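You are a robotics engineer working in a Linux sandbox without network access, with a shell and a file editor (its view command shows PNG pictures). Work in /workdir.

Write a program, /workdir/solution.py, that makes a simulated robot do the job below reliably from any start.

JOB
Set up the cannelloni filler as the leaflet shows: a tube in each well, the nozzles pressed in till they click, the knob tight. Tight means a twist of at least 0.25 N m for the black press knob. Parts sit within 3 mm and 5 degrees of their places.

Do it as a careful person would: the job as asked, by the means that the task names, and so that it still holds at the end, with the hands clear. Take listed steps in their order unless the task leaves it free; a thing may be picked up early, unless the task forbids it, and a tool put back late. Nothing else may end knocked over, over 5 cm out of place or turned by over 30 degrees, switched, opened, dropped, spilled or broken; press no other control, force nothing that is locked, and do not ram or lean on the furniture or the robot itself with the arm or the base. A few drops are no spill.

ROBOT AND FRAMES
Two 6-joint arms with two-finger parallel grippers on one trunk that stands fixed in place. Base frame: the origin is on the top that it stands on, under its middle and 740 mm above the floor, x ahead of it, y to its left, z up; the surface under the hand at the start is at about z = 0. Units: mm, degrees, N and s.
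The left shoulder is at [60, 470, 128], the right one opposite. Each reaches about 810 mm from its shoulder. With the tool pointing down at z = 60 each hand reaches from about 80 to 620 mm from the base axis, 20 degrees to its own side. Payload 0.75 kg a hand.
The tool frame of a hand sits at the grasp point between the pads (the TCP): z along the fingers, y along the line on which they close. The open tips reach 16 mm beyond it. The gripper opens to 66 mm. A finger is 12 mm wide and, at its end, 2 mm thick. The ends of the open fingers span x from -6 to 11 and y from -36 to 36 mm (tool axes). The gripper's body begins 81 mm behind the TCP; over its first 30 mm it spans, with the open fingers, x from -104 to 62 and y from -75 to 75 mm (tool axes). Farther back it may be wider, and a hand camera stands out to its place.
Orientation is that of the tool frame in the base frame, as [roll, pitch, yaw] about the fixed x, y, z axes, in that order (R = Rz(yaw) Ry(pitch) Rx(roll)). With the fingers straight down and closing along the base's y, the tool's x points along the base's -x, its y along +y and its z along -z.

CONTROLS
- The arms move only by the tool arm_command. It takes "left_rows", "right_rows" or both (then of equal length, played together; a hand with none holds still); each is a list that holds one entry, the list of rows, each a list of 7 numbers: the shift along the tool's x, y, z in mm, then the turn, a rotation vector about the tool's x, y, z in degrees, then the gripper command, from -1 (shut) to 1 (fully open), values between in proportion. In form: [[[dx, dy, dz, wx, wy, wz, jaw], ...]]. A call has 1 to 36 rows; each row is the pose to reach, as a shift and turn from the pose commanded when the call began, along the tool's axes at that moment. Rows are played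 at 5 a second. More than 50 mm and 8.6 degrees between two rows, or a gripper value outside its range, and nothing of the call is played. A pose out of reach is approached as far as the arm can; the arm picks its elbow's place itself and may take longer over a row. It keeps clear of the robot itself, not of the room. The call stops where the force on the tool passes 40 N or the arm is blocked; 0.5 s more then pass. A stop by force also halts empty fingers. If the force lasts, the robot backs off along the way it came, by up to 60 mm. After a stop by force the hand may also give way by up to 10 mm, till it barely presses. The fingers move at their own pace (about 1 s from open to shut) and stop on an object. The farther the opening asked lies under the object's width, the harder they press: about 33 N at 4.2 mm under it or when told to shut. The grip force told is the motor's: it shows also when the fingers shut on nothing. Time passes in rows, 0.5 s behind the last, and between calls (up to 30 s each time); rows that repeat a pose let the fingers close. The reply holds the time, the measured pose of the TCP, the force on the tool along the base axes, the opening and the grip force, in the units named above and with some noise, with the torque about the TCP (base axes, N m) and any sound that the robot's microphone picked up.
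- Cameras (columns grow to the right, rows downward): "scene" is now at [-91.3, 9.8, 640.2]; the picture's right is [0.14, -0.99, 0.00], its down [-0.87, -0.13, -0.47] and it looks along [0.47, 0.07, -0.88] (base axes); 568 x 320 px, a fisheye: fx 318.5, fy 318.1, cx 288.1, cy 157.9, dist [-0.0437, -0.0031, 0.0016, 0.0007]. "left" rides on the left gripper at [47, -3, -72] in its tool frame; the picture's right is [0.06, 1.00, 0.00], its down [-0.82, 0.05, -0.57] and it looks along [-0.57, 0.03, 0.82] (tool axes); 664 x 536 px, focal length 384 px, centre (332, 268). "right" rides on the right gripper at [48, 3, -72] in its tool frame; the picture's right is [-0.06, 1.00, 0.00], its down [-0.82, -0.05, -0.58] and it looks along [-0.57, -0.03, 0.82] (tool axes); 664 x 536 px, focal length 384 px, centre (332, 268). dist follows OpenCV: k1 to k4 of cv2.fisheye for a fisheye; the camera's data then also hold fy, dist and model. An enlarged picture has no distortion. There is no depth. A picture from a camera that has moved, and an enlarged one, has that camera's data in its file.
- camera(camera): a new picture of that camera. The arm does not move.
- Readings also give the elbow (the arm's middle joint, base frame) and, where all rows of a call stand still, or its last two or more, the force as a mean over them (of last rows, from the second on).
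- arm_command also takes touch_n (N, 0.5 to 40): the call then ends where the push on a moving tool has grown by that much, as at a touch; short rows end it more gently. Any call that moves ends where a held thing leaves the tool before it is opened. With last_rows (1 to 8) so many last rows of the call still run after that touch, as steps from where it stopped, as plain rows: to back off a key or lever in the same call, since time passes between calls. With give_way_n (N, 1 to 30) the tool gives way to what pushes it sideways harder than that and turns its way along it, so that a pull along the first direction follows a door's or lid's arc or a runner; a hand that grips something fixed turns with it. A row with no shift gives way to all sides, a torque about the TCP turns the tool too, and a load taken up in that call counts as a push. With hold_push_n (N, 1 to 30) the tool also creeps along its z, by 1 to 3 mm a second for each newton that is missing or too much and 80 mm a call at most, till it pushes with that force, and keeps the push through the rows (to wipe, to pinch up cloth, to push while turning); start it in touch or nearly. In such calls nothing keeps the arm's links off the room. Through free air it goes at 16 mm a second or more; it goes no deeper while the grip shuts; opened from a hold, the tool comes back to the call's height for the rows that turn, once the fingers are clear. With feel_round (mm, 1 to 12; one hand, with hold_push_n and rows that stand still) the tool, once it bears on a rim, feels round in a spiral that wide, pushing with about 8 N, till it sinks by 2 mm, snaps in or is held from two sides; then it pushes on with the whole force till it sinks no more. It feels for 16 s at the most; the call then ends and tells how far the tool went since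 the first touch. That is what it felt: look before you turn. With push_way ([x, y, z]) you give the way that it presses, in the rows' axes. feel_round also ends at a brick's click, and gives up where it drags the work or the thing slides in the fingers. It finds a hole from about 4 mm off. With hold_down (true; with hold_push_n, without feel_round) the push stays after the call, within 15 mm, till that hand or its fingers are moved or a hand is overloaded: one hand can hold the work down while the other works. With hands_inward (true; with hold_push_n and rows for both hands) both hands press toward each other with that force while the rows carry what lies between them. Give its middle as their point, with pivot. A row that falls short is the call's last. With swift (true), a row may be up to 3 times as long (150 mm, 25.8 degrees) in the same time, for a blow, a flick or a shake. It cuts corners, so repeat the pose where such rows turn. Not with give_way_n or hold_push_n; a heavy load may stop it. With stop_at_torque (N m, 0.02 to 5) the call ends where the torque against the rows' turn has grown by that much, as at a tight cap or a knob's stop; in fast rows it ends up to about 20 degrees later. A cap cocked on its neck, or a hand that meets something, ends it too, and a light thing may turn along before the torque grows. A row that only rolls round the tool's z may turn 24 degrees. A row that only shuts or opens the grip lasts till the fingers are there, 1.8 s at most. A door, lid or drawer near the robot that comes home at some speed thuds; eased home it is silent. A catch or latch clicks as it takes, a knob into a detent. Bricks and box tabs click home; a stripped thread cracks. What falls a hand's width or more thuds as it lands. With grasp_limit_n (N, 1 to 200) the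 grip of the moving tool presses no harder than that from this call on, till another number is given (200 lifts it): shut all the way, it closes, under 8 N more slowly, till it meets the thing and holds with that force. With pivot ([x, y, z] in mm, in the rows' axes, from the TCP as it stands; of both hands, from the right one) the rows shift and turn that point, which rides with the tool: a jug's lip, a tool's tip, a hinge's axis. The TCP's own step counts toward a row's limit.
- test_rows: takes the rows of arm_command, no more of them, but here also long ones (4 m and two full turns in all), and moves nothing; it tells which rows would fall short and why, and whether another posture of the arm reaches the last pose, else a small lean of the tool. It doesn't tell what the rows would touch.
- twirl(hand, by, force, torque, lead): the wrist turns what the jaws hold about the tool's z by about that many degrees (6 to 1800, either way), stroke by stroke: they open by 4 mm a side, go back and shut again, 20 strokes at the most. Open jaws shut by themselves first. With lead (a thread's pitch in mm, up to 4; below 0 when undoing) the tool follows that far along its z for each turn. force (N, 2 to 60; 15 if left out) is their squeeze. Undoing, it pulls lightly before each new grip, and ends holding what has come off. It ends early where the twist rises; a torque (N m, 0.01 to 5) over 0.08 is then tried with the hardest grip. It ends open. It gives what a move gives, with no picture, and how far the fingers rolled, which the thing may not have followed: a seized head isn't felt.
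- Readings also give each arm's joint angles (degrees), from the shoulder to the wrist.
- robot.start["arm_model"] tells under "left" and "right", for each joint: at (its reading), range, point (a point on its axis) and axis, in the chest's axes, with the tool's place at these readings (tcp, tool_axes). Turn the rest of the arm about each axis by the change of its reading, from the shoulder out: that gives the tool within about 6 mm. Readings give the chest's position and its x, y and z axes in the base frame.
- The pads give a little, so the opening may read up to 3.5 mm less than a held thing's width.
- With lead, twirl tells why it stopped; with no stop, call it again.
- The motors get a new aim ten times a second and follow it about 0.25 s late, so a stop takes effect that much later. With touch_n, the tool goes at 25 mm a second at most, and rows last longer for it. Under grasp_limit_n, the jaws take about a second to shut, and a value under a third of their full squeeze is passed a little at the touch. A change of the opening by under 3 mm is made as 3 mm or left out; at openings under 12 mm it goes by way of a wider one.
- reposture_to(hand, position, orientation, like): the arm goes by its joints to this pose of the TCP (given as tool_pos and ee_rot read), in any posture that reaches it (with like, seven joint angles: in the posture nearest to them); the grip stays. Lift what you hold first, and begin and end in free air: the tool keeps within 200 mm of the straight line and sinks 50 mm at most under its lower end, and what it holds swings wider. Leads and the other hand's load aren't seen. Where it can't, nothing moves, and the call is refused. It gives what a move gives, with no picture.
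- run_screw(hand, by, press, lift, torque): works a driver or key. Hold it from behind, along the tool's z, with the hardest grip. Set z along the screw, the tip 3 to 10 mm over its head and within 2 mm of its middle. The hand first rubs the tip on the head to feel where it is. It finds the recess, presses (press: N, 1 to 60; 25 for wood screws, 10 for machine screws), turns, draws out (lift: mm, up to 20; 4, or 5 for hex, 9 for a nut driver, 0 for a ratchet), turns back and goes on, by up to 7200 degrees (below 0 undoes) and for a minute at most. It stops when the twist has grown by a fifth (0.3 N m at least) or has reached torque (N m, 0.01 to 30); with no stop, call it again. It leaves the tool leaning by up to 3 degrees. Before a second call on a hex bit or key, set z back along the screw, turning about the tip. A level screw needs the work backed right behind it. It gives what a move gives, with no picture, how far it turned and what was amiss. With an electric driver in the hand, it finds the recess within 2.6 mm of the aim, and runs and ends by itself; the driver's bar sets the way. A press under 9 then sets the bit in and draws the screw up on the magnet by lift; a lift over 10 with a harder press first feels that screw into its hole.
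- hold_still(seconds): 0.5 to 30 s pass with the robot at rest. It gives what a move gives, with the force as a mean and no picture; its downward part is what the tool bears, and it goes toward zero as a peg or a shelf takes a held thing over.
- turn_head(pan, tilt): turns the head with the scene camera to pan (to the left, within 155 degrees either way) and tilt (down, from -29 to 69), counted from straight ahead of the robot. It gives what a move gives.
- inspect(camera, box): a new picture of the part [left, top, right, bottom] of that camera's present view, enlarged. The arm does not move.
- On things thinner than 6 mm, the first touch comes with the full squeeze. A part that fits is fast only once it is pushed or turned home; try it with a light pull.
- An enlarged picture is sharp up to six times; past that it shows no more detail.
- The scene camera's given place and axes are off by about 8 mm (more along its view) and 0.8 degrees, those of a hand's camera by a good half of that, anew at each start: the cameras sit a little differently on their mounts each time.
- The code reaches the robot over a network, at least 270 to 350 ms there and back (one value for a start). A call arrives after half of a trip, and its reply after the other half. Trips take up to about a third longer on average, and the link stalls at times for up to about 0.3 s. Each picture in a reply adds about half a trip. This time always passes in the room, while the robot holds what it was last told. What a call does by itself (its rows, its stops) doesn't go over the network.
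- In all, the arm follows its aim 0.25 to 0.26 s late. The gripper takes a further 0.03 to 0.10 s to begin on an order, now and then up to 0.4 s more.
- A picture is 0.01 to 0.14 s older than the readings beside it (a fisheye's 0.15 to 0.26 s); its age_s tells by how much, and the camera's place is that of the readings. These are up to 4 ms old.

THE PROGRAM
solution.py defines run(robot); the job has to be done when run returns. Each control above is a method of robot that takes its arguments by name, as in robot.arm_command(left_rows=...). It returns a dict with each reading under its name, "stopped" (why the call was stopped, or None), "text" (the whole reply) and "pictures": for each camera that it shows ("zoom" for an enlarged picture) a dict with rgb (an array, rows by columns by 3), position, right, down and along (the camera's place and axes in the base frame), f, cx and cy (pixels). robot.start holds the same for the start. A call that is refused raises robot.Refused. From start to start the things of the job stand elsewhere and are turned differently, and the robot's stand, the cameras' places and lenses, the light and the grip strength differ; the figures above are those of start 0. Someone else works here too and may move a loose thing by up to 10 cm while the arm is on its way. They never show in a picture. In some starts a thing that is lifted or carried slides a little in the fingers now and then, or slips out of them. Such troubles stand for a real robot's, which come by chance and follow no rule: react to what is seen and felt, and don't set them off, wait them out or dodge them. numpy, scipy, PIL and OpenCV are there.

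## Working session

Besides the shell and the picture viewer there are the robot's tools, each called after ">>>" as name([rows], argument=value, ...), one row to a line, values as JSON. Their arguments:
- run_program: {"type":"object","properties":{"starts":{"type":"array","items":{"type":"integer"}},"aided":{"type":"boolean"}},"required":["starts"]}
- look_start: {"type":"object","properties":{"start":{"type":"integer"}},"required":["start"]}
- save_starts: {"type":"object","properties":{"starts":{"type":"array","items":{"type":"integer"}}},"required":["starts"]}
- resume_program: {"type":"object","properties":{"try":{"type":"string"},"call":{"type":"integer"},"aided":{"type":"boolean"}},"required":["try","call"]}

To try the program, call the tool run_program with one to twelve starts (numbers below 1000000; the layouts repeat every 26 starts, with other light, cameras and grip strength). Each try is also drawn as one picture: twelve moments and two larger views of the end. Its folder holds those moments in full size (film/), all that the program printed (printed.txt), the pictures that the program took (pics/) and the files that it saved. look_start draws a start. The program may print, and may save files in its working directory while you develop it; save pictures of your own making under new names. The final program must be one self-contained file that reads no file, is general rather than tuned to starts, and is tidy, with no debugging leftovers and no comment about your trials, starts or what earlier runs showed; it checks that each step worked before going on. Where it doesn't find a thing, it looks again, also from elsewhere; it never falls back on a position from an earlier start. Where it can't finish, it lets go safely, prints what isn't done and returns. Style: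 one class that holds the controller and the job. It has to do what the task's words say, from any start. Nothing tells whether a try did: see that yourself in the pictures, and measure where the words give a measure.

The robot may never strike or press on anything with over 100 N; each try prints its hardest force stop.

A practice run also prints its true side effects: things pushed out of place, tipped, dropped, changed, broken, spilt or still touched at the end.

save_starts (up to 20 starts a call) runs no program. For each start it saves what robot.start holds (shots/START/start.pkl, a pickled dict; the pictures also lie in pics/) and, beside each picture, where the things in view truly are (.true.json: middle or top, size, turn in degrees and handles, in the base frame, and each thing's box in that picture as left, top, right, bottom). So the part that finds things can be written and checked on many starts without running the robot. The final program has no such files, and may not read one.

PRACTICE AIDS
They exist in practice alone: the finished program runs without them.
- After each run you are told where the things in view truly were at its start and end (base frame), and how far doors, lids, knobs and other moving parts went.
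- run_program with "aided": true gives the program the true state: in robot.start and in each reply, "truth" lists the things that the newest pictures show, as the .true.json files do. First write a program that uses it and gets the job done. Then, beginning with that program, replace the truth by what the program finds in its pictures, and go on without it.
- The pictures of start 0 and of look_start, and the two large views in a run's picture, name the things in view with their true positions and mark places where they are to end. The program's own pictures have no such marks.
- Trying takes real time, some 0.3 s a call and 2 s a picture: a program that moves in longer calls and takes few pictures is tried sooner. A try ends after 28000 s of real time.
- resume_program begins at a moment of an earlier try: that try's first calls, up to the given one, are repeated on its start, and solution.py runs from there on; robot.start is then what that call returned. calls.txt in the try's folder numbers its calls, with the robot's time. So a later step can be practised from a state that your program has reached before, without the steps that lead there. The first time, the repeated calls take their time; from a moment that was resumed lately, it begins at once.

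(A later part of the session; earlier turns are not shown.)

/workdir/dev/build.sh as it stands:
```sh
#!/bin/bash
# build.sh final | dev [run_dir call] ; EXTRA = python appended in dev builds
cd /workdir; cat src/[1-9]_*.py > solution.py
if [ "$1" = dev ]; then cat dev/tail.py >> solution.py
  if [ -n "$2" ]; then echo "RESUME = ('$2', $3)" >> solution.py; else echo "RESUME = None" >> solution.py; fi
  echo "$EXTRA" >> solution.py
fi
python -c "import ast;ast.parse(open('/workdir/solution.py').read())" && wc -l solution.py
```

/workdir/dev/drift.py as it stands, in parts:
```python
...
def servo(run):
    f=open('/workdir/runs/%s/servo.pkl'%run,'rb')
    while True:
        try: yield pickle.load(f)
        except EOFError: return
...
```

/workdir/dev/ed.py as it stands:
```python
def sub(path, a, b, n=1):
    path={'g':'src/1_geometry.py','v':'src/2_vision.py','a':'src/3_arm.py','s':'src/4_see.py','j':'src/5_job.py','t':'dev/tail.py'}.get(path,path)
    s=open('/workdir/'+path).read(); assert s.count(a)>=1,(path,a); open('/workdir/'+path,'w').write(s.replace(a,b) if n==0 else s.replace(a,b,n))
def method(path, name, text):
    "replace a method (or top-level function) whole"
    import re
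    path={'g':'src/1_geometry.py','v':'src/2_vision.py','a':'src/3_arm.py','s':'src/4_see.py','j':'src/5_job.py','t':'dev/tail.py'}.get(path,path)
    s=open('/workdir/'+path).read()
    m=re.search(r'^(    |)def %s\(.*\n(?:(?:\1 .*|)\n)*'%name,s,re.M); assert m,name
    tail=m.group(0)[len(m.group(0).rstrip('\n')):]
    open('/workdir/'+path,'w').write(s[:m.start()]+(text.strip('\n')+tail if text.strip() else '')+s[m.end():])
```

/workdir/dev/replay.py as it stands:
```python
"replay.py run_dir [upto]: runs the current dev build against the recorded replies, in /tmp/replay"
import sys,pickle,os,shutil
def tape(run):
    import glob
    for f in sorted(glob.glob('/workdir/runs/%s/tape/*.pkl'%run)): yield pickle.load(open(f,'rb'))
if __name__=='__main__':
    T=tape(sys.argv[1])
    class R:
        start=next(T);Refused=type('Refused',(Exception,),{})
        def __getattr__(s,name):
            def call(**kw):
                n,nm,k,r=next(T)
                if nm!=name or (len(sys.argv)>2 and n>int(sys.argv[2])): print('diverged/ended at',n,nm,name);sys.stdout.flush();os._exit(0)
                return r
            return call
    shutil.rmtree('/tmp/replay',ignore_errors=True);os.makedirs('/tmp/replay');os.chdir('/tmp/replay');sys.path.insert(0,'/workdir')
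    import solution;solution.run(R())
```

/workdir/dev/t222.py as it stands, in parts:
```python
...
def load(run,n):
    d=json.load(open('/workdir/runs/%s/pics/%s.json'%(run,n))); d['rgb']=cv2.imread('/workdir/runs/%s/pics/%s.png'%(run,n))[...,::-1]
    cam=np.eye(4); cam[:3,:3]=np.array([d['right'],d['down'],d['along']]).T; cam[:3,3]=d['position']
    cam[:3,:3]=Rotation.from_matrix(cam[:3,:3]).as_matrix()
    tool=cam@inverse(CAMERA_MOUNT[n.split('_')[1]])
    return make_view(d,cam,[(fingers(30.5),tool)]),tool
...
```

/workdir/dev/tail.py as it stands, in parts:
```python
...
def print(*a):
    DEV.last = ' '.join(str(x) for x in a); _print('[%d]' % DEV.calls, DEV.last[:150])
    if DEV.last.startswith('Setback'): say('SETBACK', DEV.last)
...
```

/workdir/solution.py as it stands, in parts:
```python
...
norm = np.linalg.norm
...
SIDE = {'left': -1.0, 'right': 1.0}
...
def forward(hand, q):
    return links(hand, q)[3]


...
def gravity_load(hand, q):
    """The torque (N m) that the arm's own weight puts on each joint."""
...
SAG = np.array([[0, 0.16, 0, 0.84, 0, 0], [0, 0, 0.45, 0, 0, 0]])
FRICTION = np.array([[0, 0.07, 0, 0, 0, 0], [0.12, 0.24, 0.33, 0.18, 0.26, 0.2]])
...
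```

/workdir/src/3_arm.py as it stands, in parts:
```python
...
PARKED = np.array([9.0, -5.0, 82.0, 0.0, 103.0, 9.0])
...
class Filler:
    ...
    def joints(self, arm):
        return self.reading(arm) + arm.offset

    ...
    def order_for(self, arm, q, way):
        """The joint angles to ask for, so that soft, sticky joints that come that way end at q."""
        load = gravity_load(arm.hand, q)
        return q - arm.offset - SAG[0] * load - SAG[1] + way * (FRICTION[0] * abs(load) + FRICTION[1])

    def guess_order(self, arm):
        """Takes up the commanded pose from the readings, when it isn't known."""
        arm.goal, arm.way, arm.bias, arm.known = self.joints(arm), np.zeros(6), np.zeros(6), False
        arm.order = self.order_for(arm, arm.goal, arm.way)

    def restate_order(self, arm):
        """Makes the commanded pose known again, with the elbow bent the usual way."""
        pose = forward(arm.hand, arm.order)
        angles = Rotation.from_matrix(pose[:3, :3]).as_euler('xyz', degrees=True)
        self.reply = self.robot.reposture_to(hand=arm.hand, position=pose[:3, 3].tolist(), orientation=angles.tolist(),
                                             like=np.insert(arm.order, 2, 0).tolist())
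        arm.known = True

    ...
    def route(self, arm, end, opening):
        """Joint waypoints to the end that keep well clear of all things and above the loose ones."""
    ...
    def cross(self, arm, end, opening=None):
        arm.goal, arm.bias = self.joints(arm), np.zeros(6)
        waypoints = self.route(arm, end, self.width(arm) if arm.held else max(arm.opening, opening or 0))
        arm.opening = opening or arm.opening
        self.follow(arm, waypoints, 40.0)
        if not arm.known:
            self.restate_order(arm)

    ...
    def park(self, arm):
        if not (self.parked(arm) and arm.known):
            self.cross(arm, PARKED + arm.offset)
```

```bash
cd /workdir && awk '$1>=215 && $1<=232' runs/069_start235/log.txt | sed -E 's/  +/ /g' | cut -c1-200;  python - <<'E'
import sys,pickle; sys.path.insert(0,'dev')
from replay import tape
import numpy as np
np.set_printoptions(precision=1,suppress=True,linewidth=200)
t=tape('069_start235'); s=next(t)
for e in t:
    if 216<=e[0]<=231 and e[1]=='arm_command':
        r=e[3]; print(e[0],r['time'],r['right_tool_pos'],r['right_joint angles'],len(e[2]['right_rows'][0]),[l for l in r['text'].split('\n') if not l.startswith(('left_','right_','chest','head','time'))])
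f=open('runs/069_start235/servo.pkl','rb')
while 1:
    e=pickle.load(f)
    if 216<=e['call']<=231: print(e['call'],e['order'],e['read'])
    if e['call']>231: break
E
```

```text
215 park/cross l 18 pad [381.3 418.6 292.4] err [-0.6 0.6 1.9] dq [ 0.01 -0.17 -0.18 -0.13 0.17 0.08] F [ 6.4 -1.8 3. ] w 40.9 0.0
216 travel/cross r 27 pad [ 203.3 -400. 48. ] err [1.7 1.3 1.4] dq [ 0.18 -0.24 -0.27 0.22 0.13 0.29] F [1.3 1.5 2.8] w 37.2 0.0
217 fit refit nozzle share 0.95 n 98 [-0.7 3.3 -0.3 -0.1 -0.3 -0.3]
218 pick/glide r 4 pad [ 189.3 -394.4 32.3] err [ 0.7 -1.1 -0.6] dq [-0.42 0.12 -0.02 -0.06 -0.1 -0.27] F [ 1.7 -1. 3.3] w 37.2 0.1
219 pick/glide r 6 pad [ 173.2 -387.7 13.3] err [ 1.3 -1.2 -0.7] dq [-0.11 0.36 -0.31 -0.36 0.04 -0.03] F [ 1. -0.4 2.9] w 37.2 0.1
220 settle/nudge r 4 pad [ 172.3 -384.9 14.7] err [0.4 1.5 0.7] dq [ 0.12 -0.28 0.05 0.38 -0.06 -0.12] F [ 4.8 0. -3.6] w 37.2 0.0
221 settle/nudge r 4 pad [ 172. -384.8 14.7] err [0.1 1.7 0.7] dq [ 0.69 -0.23 -0.11 0.04 0.04 -0.04] F [ 1.7 -0.4 0.8] w 37.2 0.1
222 settle/nudge r 4 pad [ 172. -384.8 14.7] err [0.1 1.7 0.7] dq [ 0.76 -0.29 -0.1 0. 0. 0. ] F [ 2.7 -1.1 0.2] w 37.2 0.1
223 settle/nudge r 4 pad [ 172. -384.8 14.7] err [0.1 1.7 0.7] dq [ 0.76 -0.29 -0.1 0. 0. 0. ] F [ 2.2 -0.9 0.3] w 37.2 0.1
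224 settle/nudge r 4 pad [ 172. -384.8 14.7] err [0.1 1.7 0.7] dq [ 0.76 -0.29 -0.1 0. 0. 0. ] F [2. 0.1 0.1] w 37.2 0.0
225 settle/nudge r 4 pad [ 172. -384.8 14.7] err [0.1 1.7 0.7] dq [ 0.76 -0.29 -0.1 0. 0. 0. ] F [ 2.2 -0.3 0.1] w 37.2 0.0
226 settle/nudge r 4 pad [ 172. -384.8 14.7] err [0.1 1.7 0.7] dq [ 0.76 -0.29 -0.1 0. 0. 0. ] F [ 3.1 0. -0.3] w 37.2 0.0
227 pick/set_jaws r 3 pad [ 171.1 -384.8 14.6] err [-0.9 -0. -0.1] dq [ 0.06 0.01 0.11 -0. 0. 0. ] F [2. 1.2 1.5] w 22.4 32.8
228 lift/glide r 6 pad [ 171.8 -385.1 37.9] err [-0.2 -0.3 -1.9] dq [ 0.01 0.42 0.07 -0.06 -0.35 0.18] F [ 0.1 0.4 -5.1] w 22.4 32.6
229 fit measure_grip nozzle share 0.93 n 98 [ 0.2 0. -1.1 -1.5 -0. -1. ]
231 travel/cross r 42 pad [ 299.5 -123.4 182.4] err [-23.1 18.6 13.7] dq [ 4.64 -1.54 -0.99 -1.39 -0.01 0.77] F [ 0.6 -0.8 2.2] w 22.4 32.9
232 fit measure_grip nozzle share 0.99 n 104 [-0.1 -0. 0.2 -0.1 -0. -0.1]
232 fit measure_disc disc share 0.98 n 209 [-0.6 -0.4 -0.5 -0. -0.1 0. ]
216 486.6 [210.2, -403.9, 53.9] [4.1, 3.3, 0.0, 134.7, 16.2, 82.2, -158.4] 27 ["right joints allow a turn about the tool's z of: [330.0, -10.0]"]
218 489.0 [195.9, -398.5, 38.3] [5.3, 3.9, 0.0, 138.4, 17.4, 77.6, -158.8] 4 ["right joints allow a turn about the tool's z of: [330.0, -10.0]"]
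219 491.1 [179.7, -391.9, 19.5] [7.6, 5.6, 0.0, 142.2, 18.9, 72.1, -159.3] 6 ["right joints allow a turn about the tool's z of: [0.0, -10.0]"]
220 492.7 [178.8, -389.1, 20.9] [8.3, 5.0, 0.0, 142.3, 19.3, 72.1, -159.5] 4 ["right joints allow a turn about the tool's z of: [40.0, -10.0]"]
221 494.4 [178.5, -389.0, 20.9] [8.4, 5.0, 0.0, 142.4, 19.3, 72.1, -159.5] 4 ["right joints allow a turn about the tool's z of: [0.0, -10.0]"]
222 496.1 [178.5, -389.0, 20.9] [8.4, 5.0, 0.0, 142.4, 19.3, 72.1, -159.5] 4 ["right joints allow a turn about the tool's z of: [0.0, -10.0]"]
223 497.8 [178.5, -389.0, 20.9] [8.4, 5.0, 0.0, 142.4, 19.3, 72.1, -159.5] 4 ["right joints allow a turn about the tool's z of: [0.0, -10.0]"]
224 499.4 [178.5, -389.0, 20.9] [8.4, 5.0, 0.0, 142.4, 19.3, 72.1, -159.5] 4 ["right joints allow a turn about the tool's z of: [0.0, -10.0]"]
225 501.1 [178.5, -389.0, 20.9] [8.4, 5.0, 0.0, 142.4, 19.3, 72.1, -159.5] 4 ["right joints allow a turn about the tool's z of: [0.0, -10.0]"]
226 502.8 [178.5, -389.0, 20.9] [8.4, 5.0, 0.0, 142.4, 19.3, 72.1, -159.5] 4 ["right joints allow a turn about the tool's z of: [0.0, -10.0]"]
227 504.9 [177.6, -389.0, 20.8] [8.4, 5.0, 0.0, 142.5, 19.3, 72.1, -159.5] 3 ["right joints allow a turn about the tool's z of: [330.0, -10.0]"]
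228 507.0 [178.6, -389.2, 43.9] [8.4, 0.4, 0.0, 141.4, 18.7, 77.5, -157.1] 6 ["right joints allow a turn about the tool's z of: [330.0, -10.0]"]
230 512.9 [252.4, -286.1, 243.5] [24.8, -10.2, 0.0, 103.8, 26.3, 102.2, -34.9] 21 ["right joints allow a turn about the tool's z of: [210.0, -140.0]"]
231 518.0 [305.5, -127.9, 186.9] [40.6, 5.7, 0.0, 96.4, 31.7, 72.0, 96.8] 21 ["right joints allow a turn about the tool's z of: [70.0, -270.0]"]
216 [   3.8    3.5  134.9   16.3   81.8 -158.8] [   4.1    3.3  134.7   16.2   82.2 -158.3]
218 [   5.7    3.9  138.6   17.6   77.3 -158.9] [   5.3    3.9  138.5   17.5   77.6 -158.7]
219 [   8.     5.3  142.7   19.4   71.9 -159.5] [   7.6    5.6  142.2   18.9   72.2 -159.3]
220 [   8.7    4.   142.8   19.4   71.9 -159.5] [   8.3    4.9  142.4   19.3   72.2 -159.4]
221 [   7.7    5.2  142.9   19.4   71.9 -159.5] [   8.3    5.   142.4   19.3   72.2 -159.4]
222 [   7.     5.5  143.    19.4   71.9 -159.5] [   8.3    5.   142.4   19.3   72.2 -159.4]
223 [   6.2    5.8  143.1   19.4   71.9 -159.5] [   8.3    5.   142.4   19.3   72.2 -159.4]
224 [   5.5    6.1  143.2   19.4   71.9 -159.5] [   8.3    5.   142.4   19.3   72.2 -159.4]
225 [   4.7    6.4  143.3   19.4   71.9 -159.5] [   8.3    5.   142.4   19.3   72.2 -159.4]
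226 [   3.9    6.7  143.4   19.4   71.9 -159.5] [   8.3    5.   142.4   19.3   72.2 -159.4]
227 [   3.9    6.7  143.4   19.4   71.9 -159.5] [   8.4    5.   142.5   19.3   72.2 -159.4]
228 [   3.9    0.8  141.6   18.5   78.1 -156.9] [   8.3    0.4  141.3   18.8   77.6 -157.1]
231 [36.1  7.  97.2 33.5 71.7 95.9] [40.6  5.7 96.4 31.7 72.  96.9]
```

```bash
cd /workdir && bash dev/build.sh final && cat > dev/desync.py <<'E'
import sys,glob,pickle; sys.path[:0]=['/workdir','/workdir/dev']
import numpy as np
from solution import *
np.set_printoptions(precision=2,suppress=True,linewidth=200)
def servo(p):
    f=open(p+'/servo.pkl','rb')
    while 1:
        try: yield pickle.load(f)
        except EOFError: return
def gap(d):
    q=d['read']; l=gravity_load(d['hand'],q); exp=q-SAG[0]*l-SAG[1]+d['way']*(FRICTION[0]*abs(l)+FRICTION[1])
    return np.r_[exp-d['order'],norm((forward(d['hand'],exp)-forward(d['hand'],d['order']))[:3,3]),q[2]]
A=[];B=[];TA=[];TB=[]
for p in sorted(glob.glob('/workdir/runs/0[3-6]*')):
    try: S=list(servo(p))
    except Exception: continue
    if p.endswith('069_start235'): continue
    for h in SIDE:
        s=[d for d in S if d['hand']==h]
        for a,b in zip(s,s[1:]):
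            if b['who'][-1]=='cross':
                A.append(gap(a)); B.append(gap(b)); TA.append((p[-13:],a['call'],a['who'])); TB.append((p[-13:],b['call']))
A=np.array(A);B=np.array(B)
print(len(A))
for M,T in((A,TA),(B,TB)):
    for pc in (50,90,99,99.8): print(pc,np.percentile(abs(M),pc,0))
    for i in np.argsort(-abs(M[:,[0,1,3,4,5]]).max(1))[:22]: print(T[i],M[i])
E
python dev/desync.py;  python - <<'E'
import sys,pickle; sys.path.insert(0,'/workdir/dev')
from replay import tape
t=tape('069_start235'); s=next(t)
for e in t:
    if e[0]==223: print(e[2]); print(e[3]['text']); print(list(e[3]))
E
```

```text
1898 solution.py
7579
50 [ 0.08  0.14  0.18  0.12  0.15  0.16  1.53 82.1 ]
90 [  0.22   0.37   0.55   0.31   0.4    0.43   2.99 121.83]
99 [  0.44   0.93   1.33   0.72   0.79   1.23   5.71 140.98]
99.8 [  0.95   1.49   2.91   1.06   1.47   1.67  12.79 149.39]
('/040_start130', 470, ['back_off', 'glide']) [  2.88   1.11   3.18   4.77  -4.25  -3.25  27.83 124.85]
('/040_start130', 471, ['park', 'cross']) [-0.17 -3.73  8.51 -0.32 -3.59  0.08 29.96 90.51]
('/040_start133', 501, ['back_off', 'glide']) [  2.96  -1.16  -1.18   0.18  -0.69  -1.8   33.02 108.16]
('s/031_start82', 317, ['lift', 'glide']) [-0.13  2.93 -5.29 -0.05  2.49  0.2   4.93 25.25]
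('/034_start106', 119, ['let_go', 'glide']) [ 0.07  2.69 -5.47 -0.75  2.63 -1.62  0.86 11.24]
('s/031_start84', 411, ['let_go', 'glide']) [-0.29  2.45 -3.75  0.37  1.57 -1.31  7.09 13.81]
('s/031_start82', 427, ['travel', 'cross']) [  2.28   0.38  -0.21   0.26   0.54   2.36   6.09 126.43]
('069_start1058', 431, ['let_go', 'glide']) [-0.02  0.63 -4.69  0.22  2.34  0.15 16.52 11.24]
('s/031_start82', 478, ['travel', 'cross']) [  2.23   0.35  -0.2    0.34   0.49   2.33   6.23 126.44]
('/040_start141', 27, ['travel', 'cross']) [  0.64   0.01  -0.14  -1.83   0.38   2.28   1.43 134.02]
('s/031_start82', 501, ['travel', 'cross']) [  1.58   0.49  -0.36   0.33   0.49   2.27   4.98 126.28]
('s/031_start82', 603, ['travel', 'cross']) [-0.03  2.21 -3.87 -0.07  1.57  0.36  4.5  26.25]
('/044_start144', 121, ['let_go', 'glide']) [-0.11  2.02 -4.44 -0.44  2.15 -1.06  2.42 12.93]
('/040_start135', 545, ['tighten', 'glide']) [-0.04 -0.12  0.61  0.06 -0.35 -2.14  2.18 55.05]
('/053_start202', 246, ['lift', 'glide']) [  0.32   0.01   0.04  -1.66   0.26   2.1    1.13 135.28]
('069_start1092', 469, ['let_go', 'glide']) [ 0.02 -1.19  3.99 -0.05 -2.07 -0.08  8.13 21.09]
('069_start1058', 126, ['let_go', 'glide']) [ 0.01 -1.95  3.16  0.13 -1.27  0.75  3.95 19.74]
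('/044_start155', 823, ['travel', 'cross']) [ 0.08  1.35 -2.98 -0.35  1.93  0.4   2.27 25.82]
('/053_start202', 160, ['let_go', 'glide']) [ 0.07 -1.92  0.78  0.04 -0.32  0.43 13.96 17.75]
('/040_start134', 579, ['tighten', 'glide']) [ 0.11 -0.69  1.32 -0.14 -1.06  1.86  0.69 27.94]
('s/038_start46', 145, ['let_go', 'glide']) [-0.06  1.83 -3.97  0.64  1.79  1.19  1.57 12.8 ]
('s/031_start83', 518, ['take', 'tighten']) [-0.    0.26 -0.02 -0.1   0.07 -1.81  2.   57.34]
50 [ 0.09  0.14  0.22  0.12  0.16  0.16  1.66 82.03]
90 [  0.25   0.43   0.64   0.32   0.43   0.44   3.14 119.19]
99 [  0.5    1.34   1.75   0.68   0.8    1.14   7.56 138.34]
99.8 [  0.91   2.05   2.6    0.96   1.15   1.69  10.31 149.44]
('s/031_start84', 318) [-0.06  4.76 -8.86  0.16  3.43 -2.17  6.46 16.9 ]
('/040_start130', 471) [-0.17 -3.73  8.51 -0.32 -3.59  0.08 29.96 90.51]
('s/031_start82', 312) [-0.1   3.25 -6.18  0.21  2.56  0.2   5.07 20.75]
('/040_start135', 548) [ 0.44  2.81 -2.94 -0.35  0.7  -1.74 12.88 79.06]
('/034_start110', 521) [ 0.08  2.4  -2.56 -0.03  0.71 -1.53 10.63 79.44]
('s/031_start82', 427) [  2.28   0.38  -0.21   0.26   0.54   2.36   6.09 126.43]
('051_start1082', 533) [ 0.4  -2.34  2.99  0.04 -0.9   2.01 11.28 84.99]
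('s/031_start82', 478) [  2.23   0.35  -0.2    0.34   0.49   2.33   6.23 126.44]
('/040_start141', 27) [  0.64   0.01  -0.14  -1.83   0.38   2.28   1.43 134.02]
('/053_start204', 555) [ 0.4  -2.28  2.77 -0.29 -0.61  1.84 11.28 84.77]
('/040_start136', 514) [ 0.45  2.27 -2.22 -0.04  0.39 -1.36 10.97 79.78]
('s/031_start82', 501) [  1.58   0.49  -0.36   0.33   0.49   2.27   4.98 126.28]
('/044_start157', 471) [ 0.2   2.26 -2.3  -0.17  0.4  -1.63 10.73 79.7 ]
('s/031_start82', 603) [-0.03  2.21 -3.87 -0.07  1.57  0.36  4.5  26.25]
('/042_start131', 553) [ 0.4   2.16 -2.26 -0.06  0.45 -1.11 10.32 79.74]
('s/031_start83', 519) [ 0.37  2.08 -2.23 -0.37  0.54 -1.31  9.54 79.77]
('s/031_start85', 537) [ 0.46  2.08 -2.35 -0.3   0.66 -1.5   9.45 79.65]
('s/037_start23', 529) [ 0.24 -2.08  2.71 -0.18 -0.87  1.41  9.77 84.71]
('s/031_start90', 557) [ 0.73  2.08 -2.18 -0.45  0.53 -1.18  9.8  79.82]
('s/031_start78', 552) [ 0.71 -2.06  3.2  -0.21 -1.16  2.06 11.2  85.2 ]
('/040_start130', 465) [ -0.78  -0.38   0.48   2.03  -0.53  -0.14   6.46 117.56]
('/065_start222', 634) [ 0.18 -1.99  2.82 -0.05 -1.07  1.66  9.38 84.82]
{'right_rows': [[[0.2199, 0.3642, 0.0502, 0.0818, -0.0882, 0.1586, 0.1515151515151516], [0.5464, 0.91, 0.127, 0.2049, -0.2208, 0.3963, 0.1515151515151516], [0.8049, 1.3463, 0.1897, 0.3036, -0.3271, 0.5861, 0.1515151515151516], [0.9332, 1.5644, 0.2215, 0.353, -0.3803, 0.6809, 0.1515151515151516]]]}
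time: 497.8
left_tool_pos: [380.7, 419.6, 301.7]
left_ee_rot: [179.9, 0.1, -179.9]
left_ft_force: [6.0, -1.3, 2.3]
left_wrist_torque: [-0.11, -0.17, -0.03]
left_grip_width: 40.9
left_finger_force: 0.1
left_joint angles: [9.0, -5.2, 0.0, 81.9, -0.1, 103.3, 9.0]
left_elbow: [91.9, 465.1, 432.2]
right_tool_pos: [178.5, -389.0, 20.9]
right_ee_rot: [175.4, 41.9, -26.6]
right_ft_force: [2.2, -0.9, 0.3]
right_wrist_torque: [-0.01, 0.02, 0.07]
right_grip_width: 37.2
right_finger_force: 0.1
right_joint angles: [8.4, 5.0, 0.0, 142.4, 19.3, 72.1, -159.5]
right_elbow: [144.9, -458.0, 421.9]
right joints allow a turn about the tool's z of: [0.0, -10.0]
chest position: [0.0, -0.0, 128.0]
chest axes: [[1.0, 0.0, 0.0], [0.0, 1.0, 0.0], [0.0, 0.0, 1.0]]
head pan, tilt: [0.0, 61.9]
['stopped', 'text', 'time', 'left_tool_pos', 'left_ee_rot', 'left_ft_force', 'left_wrist_torque', 'left_grip_width', 'left_finger_force', 'left_joint angles', 'left_elbow', 'right_tool_pos', 'right_ee_rot', 'right_ft_force', 'right_wrist_torque', 'right_grip_width', 'right_finger_force', 'right_joint angles', 'right_elbow', "right joints allow a turn about the tool's z of", 'chest position', 'chest axes', 'head pan, tilt', 'pictures']
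```

```bash
cd /workdir && cat >> dev/desync.py <<'E'
print('----')
k=A[:,7]>100; print(k.sum(), np.percentile(abs(A[k][:,:3]).max(1),[50,90,99,99.7]))
for i in np.flatnonzero(k&(abs(A[:,:3]).max(1)>1.1)): print(TA[i],A[i])
E
python dev/desync.py | sed -n '/----/,$p'; grep -n "SETBACK" runs/069_start1108/log.txt runs/069_start1003/log.txt; grep -h "SURVEY" runs/069_start1108/log.txt | cut -c1-330; grep "PLAN\|EARLY" runs/069_start1108/log.txt | sed -E 's/array//g; s/  +/ /g' | cut -c1-150
```

```text
----
2011 [0.21 0.37 1.01 1.45]
('s/031_start82', 348, ['back_off', 'glide']) [  0.01   0.86  -1.26   0.01   0.     0.42   6.49 120.92]
('s/031_start82', 355, ['travel', 'cross']) [ -0.18   1.12  -0.58   0.22  -0.41  -0.33   6.   121.53]
('s/031_start82', 427, ['travel', 'cross']) [  2.28   0.38  -0.21   0.26   0.54   2.36   6.09 126.43]
('s/031_start82', 478, ['travel', 'cross']) [  2.23   0.35  -0.2    0.34   0.49   2.33   6.23 126.44]
('s/031_start82', 501, ['travel', 'cross']) [  1.58   0.49  -0.36   0.33   0.49   2.27   4.98 126.28]
('s/031_start82', 517, ['travel', 'cross']) [  1.1    1.11  -0.43  -0.14  -0.25   1.51   6.41 125.5 ]
('s/031_start82', 544, ['travel', 'cross']) [  1.11   0.72  -0.31   0.12   0.06   1.03   4.57 123.17]
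('s/031_start82', 568, ['travel', 'cross']) [  1.33   0.01   0.14   0.28   0.09   1.38   3.88 126.77]
('s/031_start82', 585, ['travel', 'cross']) [  1.46   0.02   0.07  -0.19  -0.25   1.35   3.62 121.47]
('s/031_start82', 605, ['travel', 'cross']) [  1.21   0.23  -0.08   0.31   0.15   1.02   3.86 126.55]
('s/031_start82', 628, ['travel', 'cross']) [ -0.11   1.27  -0.83   0.22  -0.51  -0.26   7.17 121.28]
('s/031_start82', 636, ['travel', 'cross']) [  1.29   0.17  -0.28   0.13   0.28   1.33   3.91 124.79]
('s/031_start82', 660, ['travel', 'cross']) [ -0.75   1.11  -0.61   0.61   0.08  -1.     4.91 135.19]
('s/031_start84', 275, ['lift', 'glide']) [  0.77   1.53   0.16   1.57  -0.72  -0.78   6.07 150.73]
('s/031_start84', 364, ['let_go', 'glide']) [ -0.35   1.29  -0.36   0.77  -0.36   0.01   7.68 124.36]
('/040_start130', 470, ['back_off', 'glide']) [  2.88   1.11   3.18   4.77  -4.25  -3.25  27.83 124.85]
('/040_start133', 501, ['back_off', 'glide']) [  2.96  -1.16  -1.18   0.18  -0.69  -1.8   33.02 108.16]
runs/069_start1003/log.txt:213:157 SETBACK Setback: the left arm was stopped: stopped in row 6 (left hand): the held thing left the tool; the commanded pose is now the measured one.
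runs/069_start1003/log.txt:249:186 SETBACK Setback: the disc is not where it was.
  8 SURVEY bas[328   9  20] lea[541  11   0] blo[ 270 -190   18] dis[522 385  15] pis[ 490 -374   20] bar[ 255 -434   28] tub[334 454  45] tub[146 329  45] tub[290 213  45] tub[241 142  45] tub[302 152  45] tub[493 -24  45] sle[368 160  48] noz[ 364 -313   10] noz[ 233 -287   10] noz[ 351 -191   10] noz[ 286 -300   10] noz[ 453 
 37 SURVEY bas[327   6  20] lea[536   6   3] blo[ 266 -194   18] dis[529 384  15] pis[ 481 -380   20] bar[ 246 -439   28] tub[343 460  45] tub[243 142  45] tub[294 213  45] tub[150 335  45] tub[305 152  45] tub[491 -29  45] sle[373 158  48] noz[ 357 -318   10] noz[ 226 -291   10] noz[ 279 -305   10] noz[ 346 -195   10] noz[ 448 
 37 PLAN tube 0.7s ('left', ([243.2, 142.3, 0. ]), 'tilt 30', 'cost 8.3', 'slot', ([25. , 43.3, 14. ]))
 56 PLAN tube 0.6s ('left', ([293.2, 211.8, 0.3]), 'tilt 30', 'cost 8.5', 'slot', ([50., 0., 14.]))
 73 PLAN tube 0.5s ('right', ([491.4, -28.8, -0. ]), 'tilt 30', 'cost 6.9', 'slot', ([ 25. , -43.3, 14. ]))
 98 PLAN tube 0.4s ('right', ([303.8, 151.1, 1. ]), 'tilt 30', 'cost 9.0', 'slot', ([-25. , -43.3, 14. ]))
116 PLAN tube 0.3s ('left', ([342.5, 459.8, 0. ]), 'tilt 30', 'cost 9.4', 'slot', ([-50., 0., 14.]))
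134 PLAN tube 0.1s ('left', ([150. , 335.5, 0. ]), 'tilt 30', 'cost 9.4', 'slot', ([-25. , 43.3, 14. ]))
151 PLAN sleeve 0.1s ('left', ([372.7, 157. , -1.3]), 'tilt 45', 'cost 7.3', 'slot', ([ 0., 0., 14.]))
174 PLAN disc 0.1s ('left', ([529. , 383.8, 0.1]), 'tilt 30', 'cost 9.8', 'slot', ([ 0., 0., 110.]))
192 PLAN nozzle 0.3s ('right', ([ 325.1, -192.7, 5.4]), 'tilt 39', 'cost 7.4', 'slot', ([ 25. , 43.3, -20. ]))
214 PLAN nozzle 0.3s ('right', ([ 377.8, -316.9, 5.4]), 'tilt 39', 'cost 7.8', 'slot', ([-25. , 43.3, -20. ]))
237 PLAN nozzle 0.2s ('right', ([ 426.8, -201.2, 5.5]), 'tilt 52', 'cost 11.5', 'slot', ([ 50., 0., -20.]))
259 PLAN nozzle 0.2s ('right', ([ 246.4, -286.3, 5.4]), 'tilt 45', 'cost 12.8', 'slot', ([ 25. , -43.3, -20. ]))
287 PLAN nozzle 0.3s ('right', ([ 298.6, -313.5, 4.2]), 'tilt 77', 'cost 11.9', 'RELAY', ([125.2, 45.2, 5.5]))
302 PLAN nozzle 0.1s ('left', ([125. , 46.3, 5.5]), 'tilt 33', 'cost 6.8', 'slot', ([-25. , -43.3, -20. ]))
328 PLAN nozzle 0.3s ('right', ([ 352.3, -109.3, 5.4]), 'tilt 63', 'cost 15.4', 'RELAY', ([125.2, 45.2, 5.5]))
345 PLAN nozzle 0.1s ('left', ([125.3, 45.8, 5.5]), 'tilt 33', 'cost 6.8', 'slot', ([-50., 0., -20.]))
368 PLAN barrel 0.1s ('right', ([ 245.8, -438.8, 0.6]), 'tilt 10', 'cost 12.2', 'slot', ([0., 0., 8.]))
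397 PLAN piston 0.1s ('right', ([ 479.8, -378.8, -1.3]), 'tilt 25', 'cost 9.2', 'slot', ([ 0., 0., 140.]))
416 PLAN knob 0.1s ('right', ([ 463. , -118.6, -1.5]), 'tilt 18', 'cost 7.8', 'slot', ([ 0., 0., 47.]))
```

```bash
cd /workdir && python - <<'E'
import sys; sys.path.insert(0,'dev')
from ed import *
sub('a',"""        arm.goal, arm.bias = self.joints(arm), np.zeros(6)
        waypoints = self.route(""","""        arm.goal, arm.bias = self.joints(arm), np.zeros(6)
        if arm.goal[2] > 100 and abs(arm.order - self.order_for(arm, arm.goal, arm.way))[:3].max() > 1.3:
            self.guess_order(arm)  # close to itself, the robot may leave out a move without a word
        waypoints = self.route(""")
sub('a',"""            self.cross(arm, PARKED + arm.offset)
""","""            self.cross(arm, PARKED + arm.offset)
            self.restate_order(arm)
""")
E
tail -22 src/3_arm.py; bash dev/build.sh dev
```

```text
        for other in self.arms:
            if other is not arm:
                self.park(other)
        self.cross(arm, end, opening)

    def cross(self, arm, end, opening=None):
        arm.goal, arm.bias = self.joints(arm), np.zeros(6)
        if arm.goal[2] > 100 and abs(arm.order - self.order_for(arm, arm.goal, arm.way))[:3].max() > 1.3:
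            self.guess_order(arm)  # close to itself, the robot may leave out a move without a word
        waypoints = self.route(arm, end, self.width(arm) if arm.held else max(arm.opening, opening or 0))
        arm.opening = opening or arm.opening
        self.follow(arm, waypoints, 40.0)
        if not arm.known:
            self.restate_order(arm)

    def parked(self, arm):
        return abs(self.reading(arm) - PARKED).max() < 3

    def park(self, arm):
        if not (self.parked(arm) and arm.known):
            self.cross(arm, PARKED + arm.offset)
            self.restate_order(arm)
2036 solution.py
```

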